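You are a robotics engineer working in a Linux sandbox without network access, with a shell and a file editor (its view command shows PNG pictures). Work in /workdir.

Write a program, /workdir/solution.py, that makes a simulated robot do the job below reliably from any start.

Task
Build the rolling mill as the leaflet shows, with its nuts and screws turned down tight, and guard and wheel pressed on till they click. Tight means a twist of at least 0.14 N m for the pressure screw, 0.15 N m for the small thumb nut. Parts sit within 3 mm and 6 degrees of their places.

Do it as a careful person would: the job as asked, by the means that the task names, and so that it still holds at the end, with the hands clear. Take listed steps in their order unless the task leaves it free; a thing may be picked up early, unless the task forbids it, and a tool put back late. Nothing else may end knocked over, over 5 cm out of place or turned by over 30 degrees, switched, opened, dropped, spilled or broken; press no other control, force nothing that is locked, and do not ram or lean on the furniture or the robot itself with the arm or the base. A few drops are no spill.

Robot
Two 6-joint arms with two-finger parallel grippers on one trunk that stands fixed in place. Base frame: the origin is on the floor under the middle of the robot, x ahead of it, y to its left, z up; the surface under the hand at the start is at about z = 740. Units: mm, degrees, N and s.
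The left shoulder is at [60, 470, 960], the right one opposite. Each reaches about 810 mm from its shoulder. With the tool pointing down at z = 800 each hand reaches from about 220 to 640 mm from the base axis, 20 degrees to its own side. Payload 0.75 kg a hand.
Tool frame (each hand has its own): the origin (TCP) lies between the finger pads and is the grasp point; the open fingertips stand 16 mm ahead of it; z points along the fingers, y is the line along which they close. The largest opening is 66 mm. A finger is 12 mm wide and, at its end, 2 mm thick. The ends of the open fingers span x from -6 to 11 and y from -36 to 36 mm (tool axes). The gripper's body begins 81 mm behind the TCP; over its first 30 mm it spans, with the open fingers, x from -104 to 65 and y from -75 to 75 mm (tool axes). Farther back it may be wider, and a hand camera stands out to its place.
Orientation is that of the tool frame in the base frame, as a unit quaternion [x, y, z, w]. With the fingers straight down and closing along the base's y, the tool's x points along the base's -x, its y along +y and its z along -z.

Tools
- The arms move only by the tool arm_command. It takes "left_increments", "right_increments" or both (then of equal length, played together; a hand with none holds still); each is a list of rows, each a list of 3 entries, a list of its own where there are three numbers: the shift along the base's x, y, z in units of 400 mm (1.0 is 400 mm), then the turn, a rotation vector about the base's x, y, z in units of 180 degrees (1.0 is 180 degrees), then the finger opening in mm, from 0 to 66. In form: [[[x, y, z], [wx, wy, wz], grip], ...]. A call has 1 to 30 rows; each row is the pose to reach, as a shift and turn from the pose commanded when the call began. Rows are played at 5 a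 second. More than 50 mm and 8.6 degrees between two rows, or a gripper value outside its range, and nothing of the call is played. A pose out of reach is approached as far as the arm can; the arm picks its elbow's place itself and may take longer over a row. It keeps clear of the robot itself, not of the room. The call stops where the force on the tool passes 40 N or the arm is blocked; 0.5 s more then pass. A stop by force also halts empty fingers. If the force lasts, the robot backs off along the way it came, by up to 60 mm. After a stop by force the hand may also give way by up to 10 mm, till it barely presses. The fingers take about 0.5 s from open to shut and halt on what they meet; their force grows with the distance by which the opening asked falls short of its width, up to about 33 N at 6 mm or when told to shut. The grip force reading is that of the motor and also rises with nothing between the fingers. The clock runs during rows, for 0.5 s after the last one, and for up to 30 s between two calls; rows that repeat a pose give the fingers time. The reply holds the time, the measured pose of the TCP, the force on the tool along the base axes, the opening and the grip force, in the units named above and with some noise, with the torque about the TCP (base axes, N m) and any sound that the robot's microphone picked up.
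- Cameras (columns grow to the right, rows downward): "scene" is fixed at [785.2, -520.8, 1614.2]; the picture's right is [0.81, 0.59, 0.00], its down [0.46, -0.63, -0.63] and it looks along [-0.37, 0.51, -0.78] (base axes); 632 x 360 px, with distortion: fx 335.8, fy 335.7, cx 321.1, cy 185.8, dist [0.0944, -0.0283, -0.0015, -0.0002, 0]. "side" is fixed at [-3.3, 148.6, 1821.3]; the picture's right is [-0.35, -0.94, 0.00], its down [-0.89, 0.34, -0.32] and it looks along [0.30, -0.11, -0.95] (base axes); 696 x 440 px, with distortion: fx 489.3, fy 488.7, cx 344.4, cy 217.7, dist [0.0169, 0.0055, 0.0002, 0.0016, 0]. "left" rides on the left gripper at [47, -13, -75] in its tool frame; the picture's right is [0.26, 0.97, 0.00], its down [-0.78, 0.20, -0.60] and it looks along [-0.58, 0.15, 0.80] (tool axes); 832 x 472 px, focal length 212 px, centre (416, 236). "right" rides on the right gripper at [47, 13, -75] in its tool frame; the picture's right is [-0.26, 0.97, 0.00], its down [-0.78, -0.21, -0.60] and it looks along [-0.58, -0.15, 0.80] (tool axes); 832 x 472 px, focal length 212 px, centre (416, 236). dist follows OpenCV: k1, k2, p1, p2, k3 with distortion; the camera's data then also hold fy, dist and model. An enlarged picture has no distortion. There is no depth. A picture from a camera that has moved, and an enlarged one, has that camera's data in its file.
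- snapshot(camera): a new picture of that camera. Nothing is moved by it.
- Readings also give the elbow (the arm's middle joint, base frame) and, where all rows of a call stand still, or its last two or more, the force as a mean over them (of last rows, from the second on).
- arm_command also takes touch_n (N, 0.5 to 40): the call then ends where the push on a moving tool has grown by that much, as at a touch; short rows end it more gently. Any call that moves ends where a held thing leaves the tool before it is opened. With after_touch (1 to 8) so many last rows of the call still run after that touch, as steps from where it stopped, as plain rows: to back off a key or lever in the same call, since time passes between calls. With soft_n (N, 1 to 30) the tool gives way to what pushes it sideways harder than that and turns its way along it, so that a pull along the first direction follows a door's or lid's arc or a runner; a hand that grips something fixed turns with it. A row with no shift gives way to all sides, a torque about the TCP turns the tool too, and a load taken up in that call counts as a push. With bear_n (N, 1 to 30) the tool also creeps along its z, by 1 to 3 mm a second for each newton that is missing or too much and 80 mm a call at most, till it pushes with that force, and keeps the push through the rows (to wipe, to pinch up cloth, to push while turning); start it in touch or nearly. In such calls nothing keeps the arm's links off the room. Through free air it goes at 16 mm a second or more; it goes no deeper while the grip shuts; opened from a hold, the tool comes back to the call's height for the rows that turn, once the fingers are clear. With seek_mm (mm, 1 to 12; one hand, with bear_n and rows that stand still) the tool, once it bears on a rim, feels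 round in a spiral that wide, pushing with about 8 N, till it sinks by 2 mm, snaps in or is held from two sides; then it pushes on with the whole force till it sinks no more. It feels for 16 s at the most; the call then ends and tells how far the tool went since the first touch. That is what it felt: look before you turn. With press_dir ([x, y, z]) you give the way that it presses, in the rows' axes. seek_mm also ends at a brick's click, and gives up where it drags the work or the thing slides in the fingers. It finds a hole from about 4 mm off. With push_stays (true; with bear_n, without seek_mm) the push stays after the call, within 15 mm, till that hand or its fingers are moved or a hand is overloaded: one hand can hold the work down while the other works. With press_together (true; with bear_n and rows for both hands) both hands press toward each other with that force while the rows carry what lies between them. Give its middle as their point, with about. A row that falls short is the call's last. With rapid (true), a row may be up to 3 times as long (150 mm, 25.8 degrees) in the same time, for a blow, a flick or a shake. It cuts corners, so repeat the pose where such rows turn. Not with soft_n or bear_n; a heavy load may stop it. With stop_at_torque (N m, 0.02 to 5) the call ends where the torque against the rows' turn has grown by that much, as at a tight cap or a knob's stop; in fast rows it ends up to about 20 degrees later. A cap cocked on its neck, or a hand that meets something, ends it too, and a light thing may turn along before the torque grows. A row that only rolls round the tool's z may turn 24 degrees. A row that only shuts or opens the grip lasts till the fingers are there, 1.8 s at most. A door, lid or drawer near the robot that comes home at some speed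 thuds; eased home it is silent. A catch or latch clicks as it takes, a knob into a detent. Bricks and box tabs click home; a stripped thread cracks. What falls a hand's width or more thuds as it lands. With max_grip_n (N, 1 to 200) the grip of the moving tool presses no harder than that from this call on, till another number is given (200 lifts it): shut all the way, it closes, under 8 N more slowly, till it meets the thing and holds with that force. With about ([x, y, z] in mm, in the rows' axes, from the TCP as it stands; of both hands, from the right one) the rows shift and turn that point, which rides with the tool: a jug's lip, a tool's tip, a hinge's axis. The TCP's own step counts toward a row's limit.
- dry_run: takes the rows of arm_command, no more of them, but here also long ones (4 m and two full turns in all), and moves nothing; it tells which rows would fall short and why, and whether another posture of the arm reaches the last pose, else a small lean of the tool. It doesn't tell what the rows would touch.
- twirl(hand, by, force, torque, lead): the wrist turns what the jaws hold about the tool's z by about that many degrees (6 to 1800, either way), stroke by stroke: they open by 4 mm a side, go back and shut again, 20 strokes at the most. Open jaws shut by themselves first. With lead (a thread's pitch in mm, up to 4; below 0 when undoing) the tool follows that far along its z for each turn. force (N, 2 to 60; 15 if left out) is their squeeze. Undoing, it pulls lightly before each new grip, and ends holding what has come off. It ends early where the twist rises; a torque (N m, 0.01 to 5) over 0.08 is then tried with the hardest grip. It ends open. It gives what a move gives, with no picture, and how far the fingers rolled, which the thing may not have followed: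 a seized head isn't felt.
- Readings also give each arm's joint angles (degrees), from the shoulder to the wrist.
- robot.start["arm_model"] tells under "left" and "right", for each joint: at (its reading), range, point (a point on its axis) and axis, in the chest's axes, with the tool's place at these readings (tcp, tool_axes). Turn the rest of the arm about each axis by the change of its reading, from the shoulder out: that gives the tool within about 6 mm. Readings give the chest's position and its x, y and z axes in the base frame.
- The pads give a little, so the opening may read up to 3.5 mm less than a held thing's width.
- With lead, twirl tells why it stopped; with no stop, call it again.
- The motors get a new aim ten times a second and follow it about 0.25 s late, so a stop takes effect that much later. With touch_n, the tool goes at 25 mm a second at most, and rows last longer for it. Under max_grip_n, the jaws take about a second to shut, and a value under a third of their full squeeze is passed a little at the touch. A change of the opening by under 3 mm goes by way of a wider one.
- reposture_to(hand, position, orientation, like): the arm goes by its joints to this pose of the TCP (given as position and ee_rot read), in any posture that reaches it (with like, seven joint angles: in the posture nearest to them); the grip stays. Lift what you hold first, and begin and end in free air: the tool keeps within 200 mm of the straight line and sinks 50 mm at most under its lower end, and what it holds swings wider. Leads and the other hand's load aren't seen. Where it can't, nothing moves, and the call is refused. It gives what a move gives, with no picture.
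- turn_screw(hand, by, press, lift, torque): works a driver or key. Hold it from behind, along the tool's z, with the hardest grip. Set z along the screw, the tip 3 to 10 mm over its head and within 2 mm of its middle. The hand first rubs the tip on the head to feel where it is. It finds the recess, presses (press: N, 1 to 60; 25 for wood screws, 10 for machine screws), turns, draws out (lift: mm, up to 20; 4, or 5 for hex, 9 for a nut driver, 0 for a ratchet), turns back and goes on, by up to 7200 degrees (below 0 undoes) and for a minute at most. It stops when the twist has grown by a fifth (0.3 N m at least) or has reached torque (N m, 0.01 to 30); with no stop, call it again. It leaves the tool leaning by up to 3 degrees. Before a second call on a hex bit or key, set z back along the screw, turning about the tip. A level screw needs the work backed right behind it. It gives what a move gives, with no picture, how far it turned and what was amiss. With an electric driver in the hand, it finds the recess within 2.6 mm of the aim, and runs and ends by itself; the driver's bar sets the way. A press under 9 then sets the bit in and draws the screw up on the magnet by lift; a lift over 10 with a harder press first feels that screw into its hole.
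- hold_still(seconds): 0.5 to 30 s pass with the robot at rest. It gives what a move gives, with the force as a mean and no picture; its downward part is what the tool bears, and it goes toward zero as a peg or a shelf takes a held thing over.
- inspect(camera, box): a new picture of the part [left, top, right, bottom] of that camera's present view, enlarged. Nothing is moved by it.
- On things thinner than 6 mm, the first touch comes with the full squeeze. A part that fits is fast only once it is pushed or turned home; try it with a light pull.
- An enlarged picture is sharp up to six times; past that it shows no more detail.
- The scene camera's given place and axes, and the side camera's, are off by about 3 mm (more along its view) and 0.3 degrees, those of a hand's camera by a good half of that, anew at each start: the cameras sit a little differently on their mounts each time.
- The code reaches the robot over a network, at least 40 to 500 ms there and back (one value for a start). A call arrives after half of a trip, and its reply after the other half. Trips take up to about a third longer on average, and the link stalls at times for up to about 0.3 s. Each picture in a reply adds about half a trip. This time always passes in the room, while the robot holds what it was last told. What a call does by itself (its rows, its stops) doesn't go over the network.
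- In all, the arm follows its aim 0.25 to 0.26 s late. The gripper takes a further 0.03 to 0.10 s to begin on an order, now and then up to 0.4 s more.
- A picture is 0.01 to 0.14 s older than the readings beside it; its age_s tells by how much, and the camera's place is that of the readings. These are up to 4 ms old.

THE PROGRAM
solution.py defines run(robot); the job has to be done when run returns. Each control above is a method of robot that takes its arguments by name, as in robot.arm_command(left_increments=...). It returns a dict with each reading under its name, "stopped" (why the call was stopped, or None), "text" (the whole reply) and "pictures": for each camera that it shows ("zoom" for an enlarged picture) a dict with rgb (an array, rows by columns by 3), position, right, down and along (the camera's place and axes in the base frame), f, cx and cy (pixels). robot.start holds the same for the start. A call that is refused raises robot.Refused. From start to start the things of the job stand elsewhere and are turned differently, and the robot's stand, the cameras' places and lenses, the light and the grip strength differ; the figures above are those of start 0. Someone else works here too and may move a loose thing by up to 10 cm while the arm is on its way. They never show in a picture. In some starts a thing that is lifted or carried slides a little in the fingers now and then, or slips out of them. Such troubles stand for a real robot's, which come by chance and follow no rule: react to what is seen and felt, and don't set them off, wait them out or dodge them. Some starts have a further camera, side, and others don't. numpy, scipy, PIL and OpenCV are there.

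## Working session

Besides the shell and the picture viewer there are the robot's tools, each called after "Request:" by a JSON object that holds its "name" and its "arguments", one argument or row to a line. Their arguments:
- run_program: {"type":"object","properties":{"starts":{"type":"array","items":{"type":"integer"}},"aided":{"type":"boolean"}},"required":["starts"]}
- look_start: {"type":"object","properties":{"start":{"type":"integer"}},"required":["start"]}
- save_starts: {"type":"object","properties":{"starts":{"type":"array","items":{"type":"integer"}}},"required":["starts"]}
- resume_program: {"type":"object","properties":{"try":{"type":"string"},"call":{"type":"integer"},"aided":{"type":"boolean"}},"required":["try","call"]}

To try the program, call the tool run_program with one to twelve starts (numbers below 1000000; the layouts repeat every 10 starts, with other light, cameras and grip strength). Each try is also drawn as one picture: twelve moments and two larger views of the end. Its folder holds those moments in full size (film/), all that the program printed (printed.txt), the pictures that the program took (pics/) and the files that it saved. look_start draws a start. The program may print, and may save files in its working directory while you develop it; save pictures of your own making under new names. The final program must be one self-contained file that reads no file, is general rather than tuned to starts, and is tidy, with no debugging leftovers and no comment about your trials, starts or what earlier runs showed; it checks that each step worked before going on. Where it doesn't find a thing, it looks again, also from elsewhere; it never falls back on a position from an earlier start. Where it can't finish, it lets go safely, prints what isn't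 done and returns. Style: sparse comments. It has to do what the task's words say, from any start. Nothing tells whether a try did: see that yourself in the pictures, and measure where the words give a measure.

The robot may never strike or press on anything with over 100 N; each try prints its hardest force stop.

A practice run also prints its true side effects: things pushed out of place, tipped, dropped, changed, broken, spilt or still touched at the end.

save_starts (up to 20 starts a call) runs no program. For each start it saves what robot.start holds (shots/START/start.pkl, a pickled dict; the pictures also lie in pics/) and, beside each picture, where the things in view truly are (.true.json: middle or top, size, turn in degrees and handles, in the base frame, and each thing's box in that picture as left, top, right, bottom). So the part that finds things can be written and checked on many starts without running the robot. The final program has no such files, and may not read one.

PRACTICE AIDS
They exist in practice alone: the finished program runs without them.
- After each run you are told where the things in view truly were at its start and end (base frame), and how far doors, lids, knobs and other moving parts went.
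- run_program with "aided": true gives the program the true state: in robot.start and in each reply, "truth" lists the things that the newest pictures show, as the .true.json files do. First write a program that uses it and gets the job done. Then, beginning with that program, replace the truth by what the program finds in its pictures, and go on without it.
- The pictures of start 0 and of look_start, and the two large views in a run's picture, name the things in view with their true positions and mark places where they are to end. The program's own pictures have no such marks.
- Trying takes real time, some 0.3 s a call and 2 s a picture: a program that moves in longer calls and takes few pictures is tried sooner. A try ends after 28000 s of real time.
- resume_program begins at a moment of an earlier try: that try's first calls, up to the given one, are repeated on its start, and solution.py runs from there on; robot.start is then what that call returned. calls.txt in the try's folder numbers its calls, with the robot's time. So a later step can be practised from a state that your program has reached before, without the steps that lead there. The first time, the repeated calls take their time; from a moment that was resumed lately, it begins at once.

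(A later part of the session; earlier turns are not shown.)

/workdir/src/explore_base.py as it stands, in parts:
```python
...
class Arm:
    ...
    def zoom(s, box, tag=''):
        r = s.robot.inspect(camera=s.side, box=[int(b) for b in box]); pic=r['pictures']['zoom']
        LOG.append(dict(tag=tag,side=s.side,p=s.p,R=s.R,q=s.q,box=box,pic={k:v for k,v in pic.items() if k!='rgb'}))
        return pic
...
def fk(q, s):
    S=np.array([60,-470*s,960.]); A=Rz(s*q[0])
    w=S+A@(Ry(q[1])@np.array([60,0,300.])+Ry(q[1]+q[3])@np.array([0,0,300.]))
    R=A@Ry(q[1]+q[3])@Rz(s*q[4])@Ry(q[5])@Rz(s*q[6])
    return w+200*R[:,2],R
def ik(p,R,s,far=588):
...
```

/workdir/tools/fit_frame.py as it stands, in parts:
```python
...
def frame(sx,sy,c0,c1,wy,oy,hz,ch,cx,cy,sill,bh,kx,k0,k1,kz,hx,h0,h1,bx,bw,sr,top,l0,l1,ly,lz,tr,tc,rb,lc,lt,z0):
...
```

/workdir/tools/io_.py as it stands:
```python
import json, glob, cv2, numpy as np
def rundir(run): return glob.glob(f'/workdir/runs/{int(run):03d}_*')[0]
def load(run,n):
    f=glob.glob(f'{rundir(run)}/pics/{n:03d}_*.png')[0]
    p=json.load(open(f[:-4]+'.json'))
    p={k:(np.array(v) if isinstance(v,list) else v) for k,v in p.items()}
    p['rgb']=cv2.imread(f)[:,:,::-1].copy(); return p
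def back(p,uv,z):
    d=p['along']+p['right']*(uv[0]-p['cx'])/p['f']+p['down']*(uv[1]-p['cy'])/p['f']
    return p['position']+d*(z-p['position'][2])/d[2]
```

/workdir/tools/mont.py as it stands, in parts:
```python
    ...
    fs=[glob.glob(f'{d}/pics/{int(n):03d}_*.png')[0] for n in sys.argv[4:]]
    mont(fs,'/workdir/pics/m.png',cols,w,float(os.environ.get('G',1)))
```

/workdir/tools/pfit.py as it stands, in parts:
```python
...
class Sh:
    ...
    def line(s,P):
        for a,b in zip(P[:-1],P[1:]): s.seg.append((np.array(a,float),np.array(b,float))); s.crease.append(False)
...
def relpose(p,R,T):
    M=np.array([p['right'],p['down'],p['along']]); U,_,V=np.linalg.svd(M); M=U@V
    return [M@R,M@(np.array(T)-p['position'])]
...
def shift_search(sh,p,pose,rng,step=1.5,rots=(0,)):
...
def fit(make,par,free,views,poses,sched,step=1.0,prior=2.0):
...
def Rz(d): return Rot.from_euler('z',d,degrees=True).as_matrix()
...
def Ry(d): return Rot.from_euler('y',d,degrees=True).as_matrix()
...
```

```bash
cd /workdir
cat > tools/an_fric.py <<'EOF'
import pickle,sys,numpy as np
sys.path.insert(0,'/workdir/src'); from explore_base import *
np.set_printoptions(linewidth=200,suppress=True,precision=1)
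LOG,MOV=pickle.load(open('/workdir/runs/006_start5/log.pkl','rb'))
m=[x for x in MOV if x['side']=='left']; prev=None
for k,x in enumerate(m):
    qc=ik(x['cp'],x['cR'],-1,606); q=np.array(x['r']['left_joint angles'])
    if qc is None: continue
    if prev is not None and (k<14 or 26<=k<60): print(k,x['cp'],'dq',np.delete(qc-prev,2),'err',np.delete(q-qc,2),'p',np.array(x['r']['left_position'])-x['cp'],'F',np.array(x['r']['left_ft_force']), (fk(q,-1)[0]-x['r']['left_position']))
    prev=qc
EOF
python3 tools/an_fric.py
```

```text
1 [ 445.6   88.1 1010.2] dq [ -9.5  34.4 -68.3  16.2  62.2 -55.7] err [-0.2  0.   0.1  1.2  0.4  0.3] p [-3.5 -0.5 -0.5] F [-14.1  11.2  -5.7] [ 0.6 -0.2  0. ]
2 [399.9  56.1 964.7] dq [  9.5  -2.   11.6  -9.8 -10.2 -42.8] err [-0.2  2.5 -2.2  0.7  2.6 -0. ] p [ -0.3   0.5 -12.2] F [ 11.4 -12.7   2.6] [-0.1 -0.3 -0.3]
3 [323.2 101.8 949.3] dq [  8.1 -27.9  53.3 -25.4 -51.6  80.2] err [-0.8  1.4 -0.8  4.8  1.2 -5.1] p [ 0.4  1.5 -9.9] F [  6.8 -11.   -1.4] [ 0.1 -0.  -0.6]
4 [300.9 100.  959.1] dq [ 13.7   8.5 -13.8 -18.1  35.9 147. ] err [ 0.3 -0.3  0.3 -0.7  0.5 -0.4] p [-0.8  2.4  2.3] F [-2.9 12.9 -1.1] [ 0.1 -0.6 -0.2]
5 [332.2  29.4 960. ] dq [ -5.4  18.8 -34.9  19.6  17.9  -9.3] err [ 0.6 -0.4  1.  -1.4  0.1  0.4] p [-2.9  3.  -0.1] F [-6.5 15.1 -3.2] [ 0.7 -0.3 -0. ]
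6 [387.6 145.3 940.8] dq [-28.8 -21.2  38.6  48.1 -38.1 -84.8] err [ 0.4  1.4 -0.1 -1.3 -0.3  1.5] p [ -0.7  -0.1 -11.4] F [10.8 -9.7 -1.9] [ 0.3 -0.4  0.1]
7 [349.5   5.2 957.5] dq [ 31.1  26.2 -43.5 -58.   37.1  -3. ] err [-0.3 -0.7  1.1  0.8 -1.  -0.1] p [-1.   1.9 -0.7] F [-5.3 17.8 -1.6] [ 0.5 -0.6  0.3]
8 [336.1  11.6 961.3] dq [-1.8  1.5 -6.5  9.8  8.6 92.9] err [ 0.5  1.1 -0.6 -1.   1.1 -0.5] p [-1.6  0.5 -4.2] F [-3.7  9.1 -2.4] [-0.  -0.5 -1.3]
9 [320.6  72.  975.9] dq [ -2.7 -20.9  30.9   2.  -20.8 -24.1] err [ 0.5  2.1 -0.7 -1.2  0.8  1.1] p [ -0.1  -1.5 -12.2] F [  5.6 -14.5   1.3] [ 0.3 -0.4 -0.4]
10 [362.2  82.7 942. ] dq [ -2.6   2.    6.8 -11.7 -11.9   7.7] err [ 0.5 -0.1 -0.1 -0.2  0.8  0.1] p [-3.6 -0.1  1.6] F [ 2.1 -4.7  3.9] [ 0.7 -0.4 -0.5]
11 [441.   62.9 954.7] dq [-14.3  19.5 -40.3  30.7  26.9 -97.9] err [-0.1 -0.7  1.5  0.5 -0.9 -0.1] p [-2.9  0.8 -0.6] F [-14.6  14.4  -4.2] [ 0.6  0.4 -0.9]
12 [356.8  47.1 983.1] dq [ 10.7 -11.4  14.4  -7.   -4.1 -18.2] err [-0.6  2.1 -0.3  1.2  0.1 -0.5] p [  1.4   0.6 -17.8] F [ 11.6 -16.2   1.5] [ 0.2 -0.6  0. ]
13 [ 435.   119.4 1002.7] dq [-21.2  -7.7  10.6  26.3 -12.1 -43.2] err [-0.   2.4 -0.7  0.3  0.9 -0.1] p [  0.3  -1.6 -16.8] F [13.3 -9.8  0.8] [ 0.1  0.  -1.2]
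26 [400.  60. 930.] dq [-19.9  26.9 -42.   33.8  29.9 -67.1] err [ 0.2 -1.   1.9 -0.4 -1.4  0.5] p [-2.   2.1  0.5] F [-11.5  14.8  -3.6] [ 0.4 -0.4 -0.9]
27 [400.  60. 931.] dq [ 0.  -0.  -0.1  0.   0.2 -0. ] err [ 0.2 -0.5  1.1 -0.3 -0.7  0.4] p [-1.7  1.5 -1. ] F [-13.8  14.8  -3. ] [ 0.2 -0.5  0.2]
28 [400.  60. 932.] dq [ 0.  -0.  -0.2 -0.   0.2  0. ] err [ 0.2 -0.4  0.7 -0.3 -0.4  0.4] p [-1.3  1.1 -0.3] F [-13.9  15.   -2.8] [ 0.1 -0.5  0.2]
29 [400.  60. 934.] dq [ 0.  -0.  -0.3  0.   0.3  0. ] err [ 0.2 -0.3  0.8 -0.3 -0.4  0.4] p [-1.5  1.5 -1.3] F [-13.9  15.5  -3.6] [-0.1 -0.4 -0.7]
30 [400.  60. 937.] dq [ 0.  -0.1 -0.5  0.   0.5  0. ] err [ 0.2 -0.2  0.6 -0.3 -0.3  0.4] p [-1.2  0.9 -0.8] F [-11.3  13.2  -2.7] [ 0.  -0.3 -0.6]
31 [400.  60. 941.] dq [ 0.  -0.1 -0.6  0.   0.7  0. ] err [ 0.2 -0.1  0.8 -0.3 -0.4  0.4] p [-1.3  1.  -2.7] F [-12.1  15.2  -3.8] [ 0.  -0.3 -0. ]
32 [400.  60. 946.] dq [ 0.  -0.1 -0.8  0.   0.9  0. ] err [ 0.2 -0.1  0.8 -0.3 -0.3  0.4] p [-1.4  1.3 -3.1] F [-12.4  14.   -4.3] [-0.1 -0.2 -0.5]
33 [400.  60. 944.] dq [ 0.   0.   0.3  0.  -0.4  0. ] err [ 0.1 -0.1  0.5 -0.3  0.   0.4] p [-1.3  1.3 -1. ] F [-1.4  1.9  2.2] [ 0.5  0.3 -0.6]
34 [400.  60. 940.] dq [ 0.   0.1  0.7 -0.  -0.7  0. ] err [ 0.1 -0.1 -0.1 -0.3  0.2  0.4] p [-0.5  0.5  1.9] F [ 3.4 -4.2  4.9] [ 0.8 -0.2  0. ]
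35 [400.  60. 935.] dq [ 0.   0.1  0.8 -0.  -0.9 -0. ] err [ 0.1 -0.1 -0.  -0.3  0.1  0.4] p [-0.5  0.3  2.3] F [ 3.  -3.1  4.6] [ 0.6  0.3 -1. ]
36 [400.  60. 930.] dq [ 0.   0.1  0.8  0.  -0.9  0. ] err [ 0.1 -0.2  0.  -0.3  0.1  0.4] p [-0.6  0.6  2.9] F [ 2.4 -3.6  4.8] [ 0.7 -0.  -0.8]
37 [400.  60. 925.] dq [ 0.   0.1  0.7  0.  -0.9  0. ] err [ 0.1 -0.4  0.1 -0.2  0.1  0.4] p [-0.5  0.3  3.8] F [ 1.7 -2.4  5.5] [ 0.3  0.1 -0.9]
38 [400.  60. 920.] dq [ 0.   0.1  0.7  0.  -0.8  0. ] err [ 0.1 -0.3  0.  -0.2  0.1  0.4] p [0.  0.3 4. ] F [ 0.9 -2.   5.5] [-0.1 -0.1 -1. ]
39 [400.  60. 914.] dq [ 0.   0.2  0.8  0.  -1.  -0. ] err [ 0.1 -0.4  0.2 -0.2  0.1  0.4] p [-0.7  0.7  3.7] F [-1.6  0.9  4.6] [ 0.2  0.1 -0.9]
40 [400.  60. 918.] dq [ 0.  -0.1 -0.5 -0.   0.7  0. ] err [ 0.1 -0.3  0.7 -0.2 -0.5  0.4] p [-0.9  1.1 -0.8] F [-12.7  15.6  -3.2] [ 0.1 -0.1 -0.4]
41 [400.  60. 924.] dq [ 0.  -0.2 -0.8 -0.   1.   0. ] err [ 0.1 -0.1  1.  -0.2 -0.6  0.4] p [-1.4  1.9 -3.9] F [-10.8  13.6  -3.3] [ 0.2 -0.4 -0.2]
42 [400.  60. 930.] dq [ 0.  -0.2 -0.9  0.   1.   0. ] err [ 0.1  0.2  0.8 -0.2 -0.5  0.4] p [-1.3  1.6 -4.9] F [-10.3  12.   -3.2] [ 0.2 -0.2 -0.9]
43 [401.  60. 930.] dq [-0.1  0.2 -0.3  0.   0.1 -0.1] err [ 0.2 -0.   0.7 -0.2 -0.3  0.4] p [-1.6  1.  -2.5] F [-12.4  14.1  -4.7] [-0.1 -0.1 -1.2]
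44 [402.  60. 930.] dq [-0.1  0.2 -0.3  0.   0.1 -0.1] err [ 0.2 -0.2  0.9 -0.2 -0.5  0.4] p [-2.5  1.  -2.4] F [-8.7  9.4 -1.7] [ 0.1 -0.4 -0.8]
45 [404.  60. 930.] dq [-0.2  0.3 -0.6  0.   0.3 -0.2] err [ 0.2 -0.4  1.  -0.2 -0.5  0.4] p [-2.1  0.7 -0.2] F [-14.3  16.   -3.8] [ 0.1 -0.1 -0.8]
46 [407.  60. 930.] dq [-0.2  0.5 -0.9 -0.   0.4 -0.2] err [ 0.2 -0.3  0.8 -0.2 -0.3  0.3] p [-2.1  0.8 -0.2] F [-14.4  16.5  -3.4] [-0.2 -0.5 -0.6]
47 [411.  60. 930.] dq [-0.3  0.7 -1.3  0.   0.6 -0.3] err [ 0.3 -0.5  1.2 -0.2 -0.6  0.5] p [-2.7  0.6 -1.2] F [-14.   16.1  -4. ] [-0.1 -0.1 -0.6]
48 [416.  60. 930.] dq [-0.4  0.9 -1.7  0.   0.8 -0.4] err [ 0.2 -0.3  0.8 -0.2 -0.5  0.4] p [-1.3  0.6 -0.6] F [-14.4  16.2  -3.9] [-0.1 -0.4 -0.6]
49 [414.  60. 930.] dq [ 0.2 -0.4  0.7 -0.  -0.3  0.2] err [ 0.   0.1 -0.  -0.2 -0.2  0.2] p [ 0.8  0.6 -0.6] F [ 1.1 -0.6  2.9] [ 0.1 -0.6 -0. ]
50 [410.  60. 930.] dq [ 0.3 -0.7  1.3 -0.  -0.6  0.3] err [-0.1  0.8 -0.1 -0.2  0.  -0. ] p [ 1.6  2.  -6.7] F [ 8.6 -9.6  3.6] [-0.3 -0.8 -0.2]
51 [405.  60. 930.] dq [ 0.4 -0.9  1.6  0.  -0.7  0.4] err [-0.   1.7  0.2 -0.2  0.  -0. ] p [ -0.2   2.7 -16.6] F [ 14.3 -17.4   1.2] [-0.4 -0.7 -0.1]
52 [400.  60. 930.] dq [ 0.4 -0.9  1.5 -0.  -0.7  0.4] err [-0.1  2.1  0.3 -0.2 -0.3 -0.1] p [  0.    3.1 -20.1] F [ 16.5 -19.    0.1] [ 0.3 -0.5 -0.7]
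53 [395.  60. 930.] dq [ 0.4 -0.8  1.5  0.  -0.6  0.4] err [-0.1  2.   0.4 -0.1 -0.3 -0.1] p [  0.1   3.1 -19.5] F [ 16.9 -19.    1.4] [-0.1 -0.4 -0.7]
54 [390.  60. 930.] dq [ 0.4 -0.8  1.4 -0.  -0.6  0.4] err [-0.2  1.9  0.4 -0.1 -0.2 -0.2] p [  0.    3.2 -18.6] F [ 15.5 -18.    0.2] [ 0.2 -0.4 -0.5]
55 [384.  60. 930.] dq [ 0.5 -0.9  1.6 -0.  -0.7  0.5] err [-0.2  1.9  0.4 -0.1 -0.2 -0.2] p [  0.1   3.  -18.3] F [ 14.4 -18.4   0.5] [-0.   0.1 -1.2]
56 [388.  60. 930.] dq [-0.3  0.6 -1.1  0.   0.5 -0.3] err [ 0.2  1.2  1.3 -0.1 -0.8  0.2] p [ -3.5   2.8 -17.5] F [-3.4  3.6 -6.1] [ 0.4 -0.7 -0.1]
57 [394.  60. 930.] dq [-0.5  0.9 -1.7 -0.   0.7 -0.5] err [ 0.2  0.2  1.3 -0.1 -0.8  0.4] p [-2.4  1.2 -8.2] F [-8.4  9.4 -5.1] [-0.1  0.  -0.7]
58 [400.  60. 930.] dq [-0.5  1.  -1.7  0.   0.8 -0.5] err [ 0.2 -0.5  1.1 -0.1 -0.8  0.4] p [-2.4  0.7 -0.4] F [-13.3  15.2  -3.8] [ 0.5 -0.3 -0.5]
59 [400.  61. 930.] dq [-0.1 -0.2  0.4  0.  -0.2 -0.1] err [ 0.2 -0.3  0.7 -0.1 -0.6  0.3] p [-1.6 -0.2 -0.1] F [-6.4  7.   0.5] [-0.  -0.7 -0.2]
```

```bash
cd /workdir/tools; cat > cal_fit.py <<'EOF'
from pfit import *; from fit_frame import frame; import pickle,sys,io,contextlib
par=dict(sx=46,sy=34.3,c0=38,c1=54,wy=16.2,oy=46.3,hz=111.1,ch=112.9,cx=1.87,cy=1.87,sill=42,bh=14.2,kx=13.9,k0=44.65,k1=72.5,kz=33.9,hx=7.6,h0=50.95,h1=66.15,bx=64,bw=152,sr=3,top=140.6,l0=64.2,l1=78.2,ly=19.3,lz=23.7,tr=2.05,tc=.8,rb=2.7,lc=.01,lt=23.85,z0=0)
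sh=frame(**par); d='/workdir/runs/006_start'+sys.argv[1]
LOG,MOV=pickle.load(open(d+'/log.pkl','rb')); fs=sorted(glob.glob(d+'/pics/*zoom.png')); out=[]
R=Rz(98); T=np.array([427,41,740])+R@[12,0,0]
for l,f in zip(LOG,fs):
    p=dict(l['pic']); p['rgb']=cv2.imread(f)[:,:,::-1].copy()
    po=[shift_search(sh,p,relpose(p,R,T),60,4,(-5,0,5))]
    s=io.StringIO()
    with contextlib.redirect_stdout(s): fit(lambda **k:sh,{},[],[p],po,[(16,4,0),(10,2,0),(6,1,0),(3,.6,0)],2)
    inl=float(s.getvalue().split()[1]); out.append(dict(l,pose=po[0],inl=inl))
pickle.dump(out,open(f'cal{sys.argv[1]}.pkl','wb')); print([o['inl'] for o in out])
EOF
(OMP_NUM_THREADS=1 python3 cal_fit.py 5 & OMP_NUM_THREADS=1 python3 cal_fit.py 15; wait)
cat > cal_an.py <<'EOF'
import pickle,sys,numpy as np
sys.path.insert(0,'/workdir/src'); from explore_base import *
from scipy.optimize import least_squares
np.set_printoptions(linewidth=200,suppress=True,precision=2)
def axes(q,s):
    S=np.array([60,-470*s,960.]); A=Rz(s*q[0]); E=S+A@Ry(q[1])@[60,0,300.]; B=A@Ry(q[1]+q[3]); W=E+B@[0,0,300.]; C=B@Rz(s*q[4]); D=C@Ry(q[5])
    return np.array([S,S,E,W,W,W]),np.array([[0,0,s],A[:,1],A[:,1],s*B[:,2],C[:,1],s*D[:,2]])
def data(st,side):
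    s=1 if side=='right' else -1; D=[]
    MOV=[m for m in pickle.load(open(f'/workdir/runs/006_start{st}/log.pkl','rb'))[1] if m['side']==side][(1 if s==1 else 0):]
    prev=None
    for o,m in zip([o for o in pickle.load(open(f'cal{st}.pkl','rb')) if o['side']==side],MOV):
        dq=np.zeros(6) if prev is None else np.delete(o['q']-prev,2); prev=o['q']
        if o['inl']<.5: continue
        p=o['pic']; M=np.array([p['right'],p['down'],p['along']]); Rf=Rz(98); T=np.array([427,41,740])+Rf@[12,0,0]
        Mt=o['pose'][0]@Rf.T; C=T-Mt.T@o['pose'][1]; w=Rot.from_matrix(Mt.T@M).as_rotvec()
        tcp=o['p']; e=C-p['position']+np.cross(w,tcp-p['position'])
        pt,ax=axes(o['q'],s); J=np.r_[np.cross(ax,tcp-pt).T*np.pi/180,ax.T]
        D.append(dict(e=np.r_[e,np.degrees(w)],J=J,R=o['R'],q=np.delete(o['q'],2),p=tcp,dq=dq,pt=pt,ax=ax,s=s))
    return D
def grav(d):
    pt,ax=d['pt'],d['ax']; com=[(pt[1]+pt[2])/2,(pt[2]+pt[3])/2,d['p']-100*d['R'][:,2]]; m=[.8,.9,1.0]; first=[1,2,5]
    return np.array([sum(ax[j]@np.cross(c-pt[j],[0,0,-9.81e-3*mm]) for c,mm,f in zip(com,m,first) if j<=f) for j in range(6)])
def lin(D,feats,name):
    A=np.concatenate([np.concatenate([f(d) for f in feats],1) for d in D]); b=np.concatenate([d['e'] for d in D]); W=np.tile([1,1,1,3,3,3],len(D))
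    x=np.linalg.lstsq(np.r_[A*W[:,None],np.eye(A.shape[1])*.03],np.r_[b*W,np.zeros(A.shape[1])],rcond=None)[0]; r=(b-A@x).reshape(-1,6)
    print('  ',name,'rms',r.std(0),'x',x); return r
off=lambda d:d['J']
mount=lambda d:np.block([[d['R'],np.zeros((3,3))],[np.zeros((3,3)),d['R']]])
def base(d):
    v=d['p']-[427,41,740]; return np.block([[np.eye(3),np.cross(np.eye(3),v).T*np.pi/180],[np.zeros((3,3)),np.eye(3)]])[:,[0,1,2,5]]
flex=lambda d:(d['J']*grav(d))[:,1:5]
play=lambda d:d['J']*np.sign(d['dq'])
if __name__=='__main__':
  for st in(5,15):
    for side in('left','right'):
        D=data(st,side); print(st,side,len(D),'raw',np.sqrt((np.array([d['e'] for d in D])**2).mean(0)))
        lin(D,[off,mount,base],'off+mount+base'); lin(D,[off,mount,base,flex],'+flex'); lin(D,[off,mount,base,flex,play],'+play')
EOF
python3 cal_an.py
```

```text
[0.71, 0.7, 0.71, 0.69, 0.74, 0.73, 0.72, 0.74, 0.72, 0.73, 0.72, 0.72, 0.73, 0.69, 0.72, 0.72, 0.74, 0.71, 0.71, 0.71, 0.69, 0.71, 0.69, 0.71, 0.71, 0.72, 0.72, 0.69, 0.72, 0.74, 0.69, 0.73, 0.66, 0.69, 0.73, 0.71, 0.7, 0.69, 0.69, 0.74, 0.68, 0.68, 0.73, 0.64, 0.73, 0.75, 0.72, 0.74, 0.68, 0.68, 0.71, 0.71]
[0.71, 0.7, 0.71, 0.7, 0.73, 0.73, 0.72, 0.72, 0.71, 0.73, 0.72, 0.73, 0.73, 0.69, 0.72, 0.7, 0.74, 0.71, 0.71, 0.69, 0.68, 0.69, 0.68, 0.71, 0.71, 0.71, 0.73, 0.71, 0.72, 0.74, 0.7, 0.73, 0.68, 0.68, 0.74, 0.71, 0.7, 0.69, 0.71, 0.73, 0.69, 0.69, 0.74, 0.63, 0.73, 0.76, 0.72, 0.75, 0.68, 0.69, 0.72, 0.7]
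5 left 26 raw [1.13 2.56 2.94 0.99 1.86 0.55]
   off+mount+base rms [0.26 0.25 0.3  0.05 0.04 0.04] x [-0.96  0.03 -0.05  2.52  0.24  1.2  -0.54 -0.71 -2.81  0.04 -0.04  3.12  0.1   0.02 -2.62  0.07]
   +flex rms [0.26 0.25 0.28 0.04 0.04 0.03] x [-0.96  0.22  0.65  2.53  0.24  0.15 -0.51 -0.73 -2.69  0.04 -0.02  2.06 -0.3   0.49 -2.24  0.06 -0.01 -0.2  -0.13  0.07]
   +play rms [0.24 0.24 0.26 0.04 0.04 0.03] x [-0.96  0.11  0.77  2.53  0.25  0.18 -0.47 -0.72 -2.61  0.04 -0.02  2.09 -0.19  0.37 -2.32  0.06  0.   -0.22 -0.11  0.08  0.01 -0.01 -0.    0.01 -0.   -0.01]
5 right 26 raw [1.36 2.06 1.17 1.04 1.13 2.26]
   off+mount+base rms [0.38 0.25 0.43 0.05 0.07 0.03] x [ 0.06  0.31 -0.13 -0.45 -0.1   4.56  1.26 -0.73 -2.62  0.1   0.11 -6.91 -0.33 -0.46 -0.91  0.1 ]
   +flex rms [0.36 0.27 0.43 0.05 0.07 0.03] x [ 0.06  0.56 -0.49 -0.46 -0.11  4.28  1.26 -0.73 -2.53  0.09  0.11 -6.62 -0.54 -0.77 -0.38  0.11 -0.02  0.07 -0.04 -0.08]
   +play rms [0.36 0.27 0.43 0.05 0.07 0.03] x [ 0.06  0.62 -0.53 -0.46 -0.1   4.03  1.27 -0.74 -2.44  0.09  0.12 -6.37 -0.62 -0.88 -0.23  0.11 -0.02  0.07 -0.05 -0.11  0.    0.01  0.01 -0.   -0.01  0.  ]
15 left 26 raw [2.3  2.96 2.69 1.09 1.72 0.58]
   off+mount+base rms [0.21 0.2  0.3  0.06 0.05 0.05] x [-0.95  0.02 -0.08  2.52  0.19 -3.33  1.48 -1.35 -3.75 -0.16 -0.18 -1.4  -0.21  0.38 -2.38  0.08]
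   +flex rms [0.2  0.19 0.27 0.05 0.04 0.04] x [-0.95  0.22  0.87  2.52  0.17 -3.66  1.5  -1.37 -3.37 -0.15 -0.17 -1.74 -0.7   0.95 -1.69  0.08 -0.01 -0.25 -0.08  0.19]
   +play rms [0.2  0.18 0.26 0.05 0.05 0.04] x [-0.95  0.14  0.9   2.53  0.19 -3.15  1.51 -1.36 -3.4  -0.15 -0.17 -1.22 -0.66  0.9  -1.86  0.08  0.   -0.26 -0.08  0.19  0.   -0.01 -0.   -0.01 -0.01 -0.02]
15 right 26 raw [0.9  1.69 0.49 0.93 1.12 2.17]
   off+mount+base rms [0.46 0.28 0.5  0.05 0.1  0.05] x [  0.07   0.35  -0.14  -0.5   -0.1   10.57   0.29   0.36  -3.5    0.01  -0.16 -12.77  -0.43  -0.6   -0.74   0.11]
   +flex rms [0.44 0.31 0.5  0.05 0.09 0.05] x [  0.07   0.66  -0.28  -0.51  -0.11  10.6    0.29   0.37  -3.26   0.    -0.17 -12.79  -0.7   -0.98   0.05   0.11  -0.02   0.01   0.01  -0.1 ]
   +play rms [0.44 0.31 0.49 0.06 0.08 0.04] x [  0.07   0.7   -0.32  -0.51  -0.1   11.54   0.28   0.37  -3.33   0.    -0.16 -13.73  -0.77  -1.08  -0.04   0.11  -0.02   0.01  -0.03  -0.07  -0.01   0.01   0.02  -0.03   0.02  -0.03]
```

```bash
cd /workdir/tools; cat > cal_nl.py <<'EOF'
import pickle,sys,numpy as np
sys.path.insert(0,'/workdir/src'); from explore_base import *
from scipy.optimize import least_squares
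np.set_printoptions(linewidth=200,suppress=True,precision=2)
for st in(5,15):
    O=pickle.load(open(f'cal{st}.pkl','rb')); mounts={}
    for side in('left','right'):
        ms=[];ts=[]
        for o in O:
            if o['side']==side:
                p=o['pic']; M=np.array([p['right'],p['down'],p['along']]); ms.append(M@o['R']); ts.append(o['R'].T@(p['position']-o['p']))
        mounts[side]=(Rot.from_matrix(ms).mean().as_matrix(),np.mean(ts,0)); print(side,mounts[side][0].round(4).tolist(),mounts[side][1],np.std(ts,0))
    for o in O:
        s=1 if o['side']=='right' else -1; p=o['pic']; Mm,tm=mounts[o['side']]; M=Rot.from_matrix([p['right'],p['down'],p['along']]).as_matrix()
        R=M.T@Mm; P=p['position']-R@tm
        f=least_squares(lambda q:np.r_[fk(np.insert(q,2,0),s)[0]-P,Rot.from_matrix(fk(np.insert(q,2,0),s)[1]@R.T).as_rotvec()*200],np.delete(o['q'],2)); o['qq']=f.x
    print('q diff',np.mean([o['qq']-np.delete(o['q'],2) for o in O],0),np.std([o['qq']-np.delete(o['q'],2) for o in O],0))
    def res(x,sc):
        out=[]; Rf=Rz(98+x[3]); T=np.array([427,41,740])+Rz(98)@[12,0,0]+x[:3]
        for o in O:
            s=1 if o['side']=='right' else -1; y=x[5:17] if s<0 else x[17:29]; Mm,tm=mounts[o['side']]
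            P,R=fk(np.insert(o['qq']+y[:6],2,0),s); C=P+R@(tm+y[6:9]); M=Mm@Rot.from_rotvec(y[9:],degrees=True).as_matrix()@R.T
            out+=[M@(T+Rf@[0,0,70*(1+sc*x[4]/100)]-C)-(o['pose'][1]+o['pose'][0]@[0,0,70])*(1+sc*x[4]/100),Rot.from_matrix(M@Rf@o['pose'][0].T).as_rotvec(degrees=True)*3]
        return np.r_[np.concatenate(out),x[14:17]*.5,x[26:29]*.5,x*.001]
    for sc in(0,1):
        r=least_squares(res,np.zeros(29),args=(sc,)); x=r.x; print(st,'frame',x[:4],'scale%',x[4],'\n L',x[5:17],'\n R',x[17:],'\n rms',r.fun[:6*len(O)].reshape(-1,6).std(0))
EOF
python3 cal_nl.py
```

```text
left [[0.2562, 0.9666, -0.0004], [-0.7755, 0.2053, -0.597], [-0.577, 0.1532, 0.8022]] [ 47.26 -12.24 -76.56] [0.41 0.57 0.29]
right [[-0.2549, 0.967, 0.0], [-0.776, -0.2046, -0.5966], [-0.5769, -0.1521, 0.8025]] [ 47.    13.03 -75.5 ] [0.69 0.57 0.44]
q diff [ 0.05 -0.15  0.17 -0.05 -0.01  0.1 ] [0.08 0.13 0.24 0.18 0.18 0.19]
5 frame [ 0.14  0.13  1.63 -0.02] scale% 6.133469136193703e-16 
 L [-1.    0.07 -0.01  2.54  0.22 -1.91 -0.33 -0.74 -2.29 -0.03  0.06 -0.  ] 
 R [-0.    0.19 -0.02 -0.41 -0.11 -2.49  1.05 -0.4  -2.88 -0.07 -0.12  0.  ] 
 rms [0.23 0.3  0.3  0.25 0.18 0.14]
5 frame [ 0.    0.09  2.17 -0.02] scale% -0.9850519173860172 
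 L [-1.    0.07 -0.01  2.52  0.22 -1.9  -0.62 -0.76  0.35 -0.03  0.05 -0.  ] 
 R [ 0.01  0.25 -0.09 -0.41 -0.09 -2.48  0.73 -0.36 -0.45 -0.08 -0.12 -0.  ] 
 rms [0.18 0.25 0.2  0.25 0.18 0.14]
left [[0.2565, 0.9665, -0.0007], [-0.7757, 0.2055, -0.5967], [-0.5766, 0.1536, 0.8025]] [ 47.18 -12.19 -76.69] [0.5  0.43 0.27]
right [[-0.2552, 0.9669, -0.0005], [-0.7756, -0.2051, -0.597], [-0.5773, -0.152, 0.8023]] [ 46.87  13.09 -75.61] [0.66 0.47 0.42]
q diff [ 0.03 -0.13  0.14 -0.03 -0.    0.1 ] [0.07 0.1  0.16 0.14 0.1  0.13]
15 frame [0.47 0.06 1.64 0.  ] scale% 2.824859507194734e-17 
 L [-1.01  0.03  0.    2.54  0.17 -1.9   1.87 -1.65 -3.23  0.16  0.2  -0.  ] 
 R [-0.04  0.22 -0.03 -0.44 -0.1  -2.42  0.35  0.54 -3.62  0.01  0.15 -0.  ] 
 rms [0.25 0.34 0.28 0.3  0.21 0.18]
15 frame [0.32 0.01 2.14 0.01] scale% -0.8911090395215346 
 L [-1.    0.03 -0.    2.52  0.17 -1.89  1.59 -1.66 -0.84  0.16  0.2  -0.  ] 
 R [-0.02  0.27 -0.08 -0.44 -0.08 -2.41  0.06  0.56 -1.42  0.01  0.15  0.  ] 
 rms [0.21 0.3  0.21 0.29 0.21 0.18]
```

```bash
cd /workdir
cat > tools/an_fric2.py <<'EOF'
import pickle,sys,numpy as np
sys.path.insert(0,'/workdir/src'); from explore_base import *
from cal_an import axes,grav
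import cv2
np.set_printoptions(linewidth=200,suppress=True,precision=2)
canvas=np.full((6*170,4*400,3),255,np.uint8); col=0
for st in(5,15):
  LOG,MOV=pickle.load(open(f'/workdir/runs/006_start{st}/log.pkl','rb'))
  for side,s in(('left',-1),('right',1)):
    E=[];T=[];G=[];D=[];prev=None
    for k,x in enumerate([x for x in MOV if x['side']==side]):
        qc=ik(x['cp'],x['cR'],s,606); r=x['r']; q=np.array(r[side+'_joint angles'])
        if qc is None: continue
        p=np.array(r[side+'_position']); pt,ax=axes(q,s); tau=(ax*np.cross(p-pt,r[side+'_ft_force'])).sum(1)/1000+ax@r[side+'_torque']
        e=np.delete(q-qc,2)
        if prev is not None and k>27: E.append(e);T.append(tau);G.append(grav(dict(pt=pt,ax=ax,p=p,R=x['cR'])));D.append(np.delete(qc-prev,2))
        prev=qc
    E,T,G,D=map(np.array,(E,T,G,D))
    print(st,side,[ (np.polyfit(E[:,j],T[:,j],1).round(2).tolist(), round(float(np.corrcoef(E[:,j],T[:,j])[0,1]),2)) for j in range(6)], G.mean(0))
    for j in range(6):
        for i,(e,t) in enumerate(zip(E[:,j],T[:,j])):
            c=(col*400+200+int(e/np.abs(E[:,j]).max()*190),j*170+85-int(t/np.abs(T[:,j]).max()*80)); cv2.circle(canvas,c,2,(0,0,200) if D[i,j]>0.02 else (200,0,0) if D[i,j]<-.02 else (0,150,0),-1)
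        cv2.putText(canvas,f'j{j} e{np.abs(E[:,j]).max():.2f} t{np.abs(T[:,j]).max():.2f}',(col*400+5,j*170+15),0,.45,(0,0,0)); cv2.line(canvas,(col*400+200,j*170),(col*400+200,j*170+160),(200,200,200)); cv2.line(canvas,(col*400,j*170+85),(col*400+390,j*170+85),(200,200,200))
    col+=1
cv2.imwrite('/workdir/pics/m.png',canvas)
EOF
cd tools; python3 an_fric2.py
```

```text
5 left [([1.28, -0.01], 0.67), ([-0.84, 0.55], -0.37), ([6.52, -3.26], 0.74), ([-0.06, -0.04], -0.06), ([-5.28, -1.42], -0.53), ([0.12, -0.02], 0.65)] [ 0.    9.39  4.22  0.01 -0.02 -0.  ]
5 right [([1.31, -0.05], 0.45), ([-1.16, 0.74], -0.48), ([7.69, -3.49], 0.88), ([0.05, -0.03], 0.03), ([-8.86, -3.61], -0.83), ([0.18, -0.02], 0.75)] [ 0.    9.4   4.24  0.   -0.01 -0.  ]
15 left [([0.76, 0.18], 0.36), ([-0.59, 0.07], -0.28), ([5.53, -8.43], 0.71), ([0.18, -0.03], 0.1), ([-5.42, -4.9], -0.65), ([0.08, 0.02], 0.44)] [ 0.    9.35  4.22 -0.01 -0.02 -0.  ]
15 right [([0.41, 0.08], 0.21), ([-1.06, 0.25], -0.47), ([5.72, -5.65], 0.84), ([0.02, 0.05], 0.01), ([-6.88, -3.28], -0.85), ([0.1, 0.01], 0.59)] [ 0.    9.36  4.24 -0.   -0.01 -0.  ]
```

View /workdir/pics/m.png

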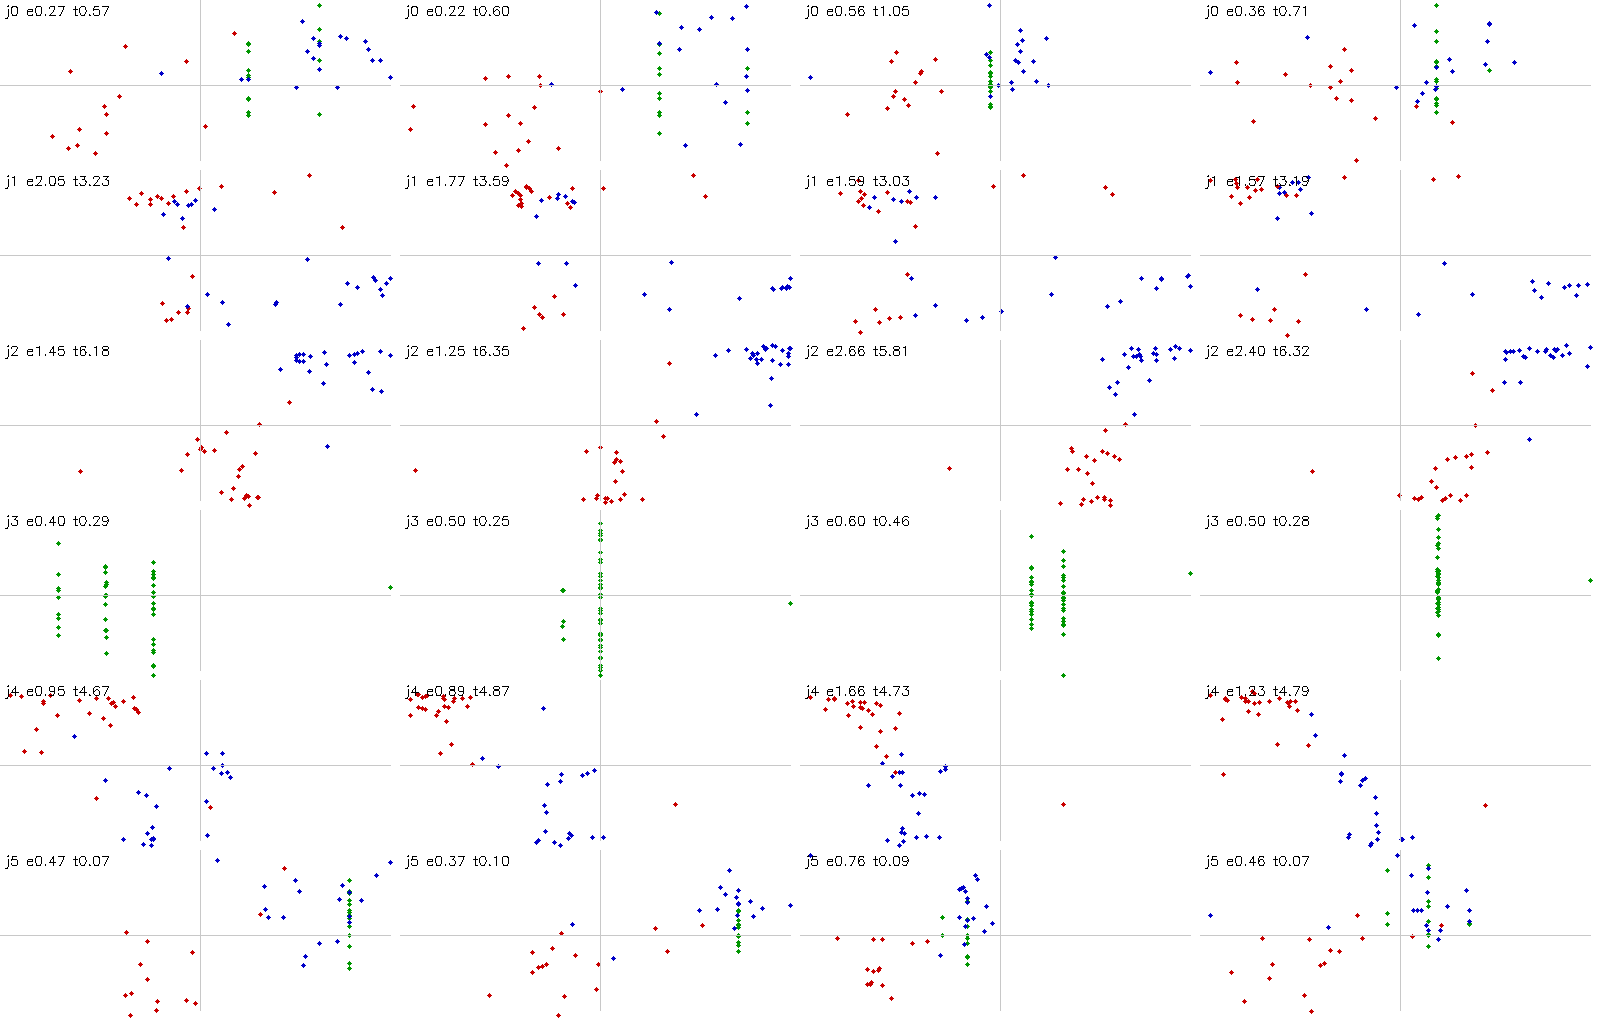

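```bash
cd /workdir; cat > src/exp2.py <<'EOF'
import numpy as np, pickle
from scipy.spatial.transform import Rotation as Rot
np.set_printoptions(linewidth=200,suppress=True,precision=2)
DOWN = np.diag([-1.0, 1.0, -1.0])
def Rz(d): return Rot.from_euler('z', d, degrees=True).as_matrix()
def Ry(d): return Rot.from_euler('y', d, degrees=True).as_matrix()
def Rx(d): return Rot.from_euler('x', d, degrees=True).as_matrix()
OUT=open('log.txt','w')
def log(*a): print(*a,file=OUT,flush=True)
def fk(q, s):
    S=np.array([60,-470*s,960.]); A=Rz(s*q[0])
    w=S+A@(Ry(q[1])@np.array([60,0,300.])+Ry(q[1]+q[2])@np.array([0,0,300.]))
    R=A@Ry(q[1]+q[2])@Rz(s*q[3])@Ry(q[4])@Rz(s*q[5])
    return w+200*R[:,2],R
def ik(p,R,s):
    w=np.asarray(p)-200*R[:,2]-np.array([60,-470*s,960.])
    d=np.linalg.norm(w); a=np.hypot(60,300)
    th=np.degrees(np.arctan2(w[1],w[0])); lean=np.degrees(np.arctan2(np.hypot(w[0],w[1]),w[2]))
    up=lean-np.degrees(np.arccos((a*a+d*d-9e4)/(2*a*d))); fo=lean+np.degrees(np.arccos((9e4+d*d-a*a)/(600*d)))
    q2=up-11.31
    e=Rot.from_matrix((Rz(th)@Ry(fo)).T@R).as_euler('ZYZ',degrees=True)
    return np.array([s*th,q2,fo-q2,s*e[0],e[1],s*e[2]])
class Arm:
    def __init__(s, robot, side, off):
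        s.robot, s.side, s.s, s.off = robot, side, 1 if side=='right' else -1, np.array(off)
        s.read(robot.start); s.qc=s.q.copy(); s.grip=66
    def read(s,r):
        s.r=r; s.q=ik(np.array(r[s.side+'_position']),Rot.from_quat(r[s.side+'_ee_rot']).as_matrix(),s.s)
        s.p,s.R=fk(s.q+s.off,s.s); s.f=np.array(r[s.side+'_ft_force']); s.gap=r[s.side+'_finger_gap']
    def play(s,Q,**kw):
        p0,R0=fk(s.qc,s.s); rows=[]
        for q in Q:
            p,R=fk(q,s.s); rows.append([list((p-p0)/400),list(Rot.from_matrix(R@R0.T).as_rotvec()/np.pi),s.grip])
        r=s.robot.arm_command(**{s.side+'_increments':rows},**kw); s.read(r); s.qc=np.array(Q[-1])
        if r['stopped']: log('STOP',r['stopped']); s.qc=s.q.copy()
        return r
    def qof(s,p,R): return ik(p,R,s.s)-s.off
    def go(s,p,R=None,step=30,hold=0,tag='',**kw):
        p0,R0=fk(s.qc+s.off,s.s); R=R0 if R is None else R; d=np.array(p)-p0; w=Rot.from_matrix(R@R0.T).as_rotvec(degrees=True)
        n=int(max(1,np.ceil(np.linalg.norm(d)/step),np.ceil(np.linalg.norm(w)/8)))
        Q=[s.qof(p0+d*k/n,Rot.from_rotvec(w*k/n,degrees=True).as_matrix()@R0) for k in range(1,n+1)]; Q+=Q[-1:]*hold
        for i in range(0,len(Q),30): r=s.play(Q[i:i+30],**kw)
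        s.show(tag,p,R); return r
    def by(s,d,**k): return s.go(fk(s.qc+s.off,s.s)[0]+d,**k)
    def show(s,tag,p,R): log(s.side[0],tag,'t',s.r['clock'],'at',s.p,'err',s.p-p,Rot.from_matrix(s.R@R.T).as_rotvec(degrees=True),'qe',s.q-s.qof(p,R),'F',s.f,s.r[s.side+'_torque'],'gap',s.gap)
    def zoom(s,box): return s.robot.inspect(camera=s.side,box=box)
EOF
cat src/exp2.py - > solution.py <<'EOF'
def run(robot):
    L=Arm(robot,'left',[-1,.07,-.01,2.52,.22,-1.9]); R=Arm(robot,'right',[0,.25,-.09,-.41,-.09,-2.48])
    L.go([300,110,950],DOWN)
    for yaw in (0,-90):
        L.go([300,110,950],Rz(yaw)@DOWN)
        R.go([280,-130,1000],Rz(90)@Ry(-78)@DOWN,hold=3); R.zoom([250,0,582,188]); robot.snapshot(camera='right')
    L.grip=0; L.by([0,0,0],hold=4); R.zoom([250,0,582,188]); L.zoom([316,130,516,243])
    L.grip=25; L.by([0,0,0],hold=4); R.zoom([250,0,582,188]); L.zoom([316,130,516,243])
    L.grip=66; L.by([0,0,0],hold=4); L.zoom([316,130,516,243])
    R.go([300,-380,1050],DOWN)
    pre=np.array([1,2.5,1.5,1,-1,1.])
    for p,Rm in (([420,90,900],DOWN),([380,300,800],Rz(30)@DOWN),([450,30,900],Rz(-45)@Ry(-25)@DOWN)):
        L.go(np.array(p)+[0,0,40],Rm,tag='far'); qt=L.qof(p,Rm); c=qt+[.2,.4,0,.2,-.1,.3]
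        for i in range(4):
            L.play([c-pre*a for a in (1,1,1,.6,.3,.1,0,0,0)]); L.show('re',p,Rm)
            if i==3: break
            c=c+qt-L.q
        for i in range(2): L.play([c]*3); L.show('wait',p,Rm)
        for i in range(3): L.by([0,0,-4],step=4,tag='down')
        L.by([0,0,60])
        L.go(p,Rm,hold=2,tag='plain')
        for i in range(5): L.play([L.qc+qt-L.q]*2); L.show('int',p,Rm)
        L.by([0,0,140 if p[2]<850 else 50])
    Rf=Rz(98); T=np.array([427,41,740])+Rf@[12,0,0]; g=T+Rf@[45.5,31,85]; Rm=Rz(8)@DOWN
    L.grip=40; L.go(g+[0,0,90],Rm,hold=2); L.go(g,Rm,step=15,hold=2); L.play([L.qc+L.qof(g,Rm)-L.q]*2); L.show('g',g,Rm)
    L.grip=0; L.by([0,0,0],hold=4,tag='shut'); log(L.r['text'])
    for i in range(8): L.by([0,0,6],hold=2,tag='lift')
    log(robot.hold_still(seconds=1)['text']); robot.snapshot(camera='left'); robot.inspect(camera='scene',box=[280,100,420,180])
    L.by([0,0,-48],step=8,hold=2,tag='lower')
    for i in range(8): L.by([-5,0,0],hold=2,tag='drag')
    L.grip=40; L.by([0,0,0],hold=3,tag='open'); L.by([0,0,100])
EOF
```

```text
(no output)
```

Request:
{"name": "run_program", "arguments": {
  "starts": [5]
}}

```text
start 5: the program ran to its end; ended at 139 s after 98 calls; force stops 0; side effects: none; picture: runs/007_start5/film.png
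truly, at the start (base frame, mm): mill frame middle [427.0, 41.0, 810.0], turned 98.0 degrees; long roller middle [459.0, 260.0, 773.0], turned 0.0 degrees; short roller middle [522.0, 274.0, 773.0], turned 0.0 degrees; half bearing middle [277.0, -68.0, 748.0], turned -101.0 degrees; double bearing middle [475.0, 407.0, 752.0], turned 64.0 degrees; half bearing middle [393.0, 330.0, 757.0], turned -90.0 degrees; feed table middle [634.0, -247.0, 773.0], turned 8.0 degrees; cheek yoke middle [310.0, -437.0, 749.0], turned -64.0 degrees; half bearing middle [406.0, 423.0, 748.0], turned -173.0 degrees; double bearing middle [562.0, 79.0, 756.0], turned -101.0 degrees; half bearing middle [321.0, 330.0, 757.0], turned -90.0 degrees; feed table middle [423.0, -287.0, 782.0], turned 162.0 degrees; cheek yoke middle [400.0, -113.0, 749.0], turned -84.0 degrees; pressure screw middle [551.0, -98.0, 770.0], turned 50.0 degrees; small thumb nut middle [685.0, -350.0, 747.0], turned 14.0 degrees; small thumb nut middle [272.0, -119.0, 747.0], turned 1.0 degrees
truly, at the end (base frame, mm): mill frame middle [419.0, 53.0, 810.0], turned 99.0 degrees; long roller middle [459.0, 260.0, 773.0], turned 0.0 degrees; short roller middle [522.0, 274.0, 773.0], turned 0.0 degrees; half bearing middle [277.0, -68.0, 748.0], turned -101.0 degrees; double bearing middle [475.0, 407.0, 752.0], turned 64.0 degrees; half bearing middle [393.0, 330.0, 757.0], turned -90.0 degrees; feed table middle [634.0, -247.0, 773.0], turned 8.0 degrees; cheek yoke middle [310.0, -437.0, 749.0], turned -64.0 degrees; half bearing middle [406.0, 423.0, 748.0], turned -173.0 degrees; double bearing middle [562.0, 79.0, 756.0], turned -101.0 degrees; half bearing middle [321.0, 330.0, 757.0], turned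 -90.0 degrees; feed table middle [423.0, -287.0, 782.0], turned 162.0 degrees; cheek yoke middle [400.0, -113.0, 749.0], turned -84.0 degrees; pressure screw middle [551.0, -98.0, 770.0], turned 50.0 degrees; small thumb nut middle [685.0, -350.0, 747.0], turned 14.0 degrees; small thumb nut middle [272.0, -119.0, 747.0], turned 1.0 degrees
```

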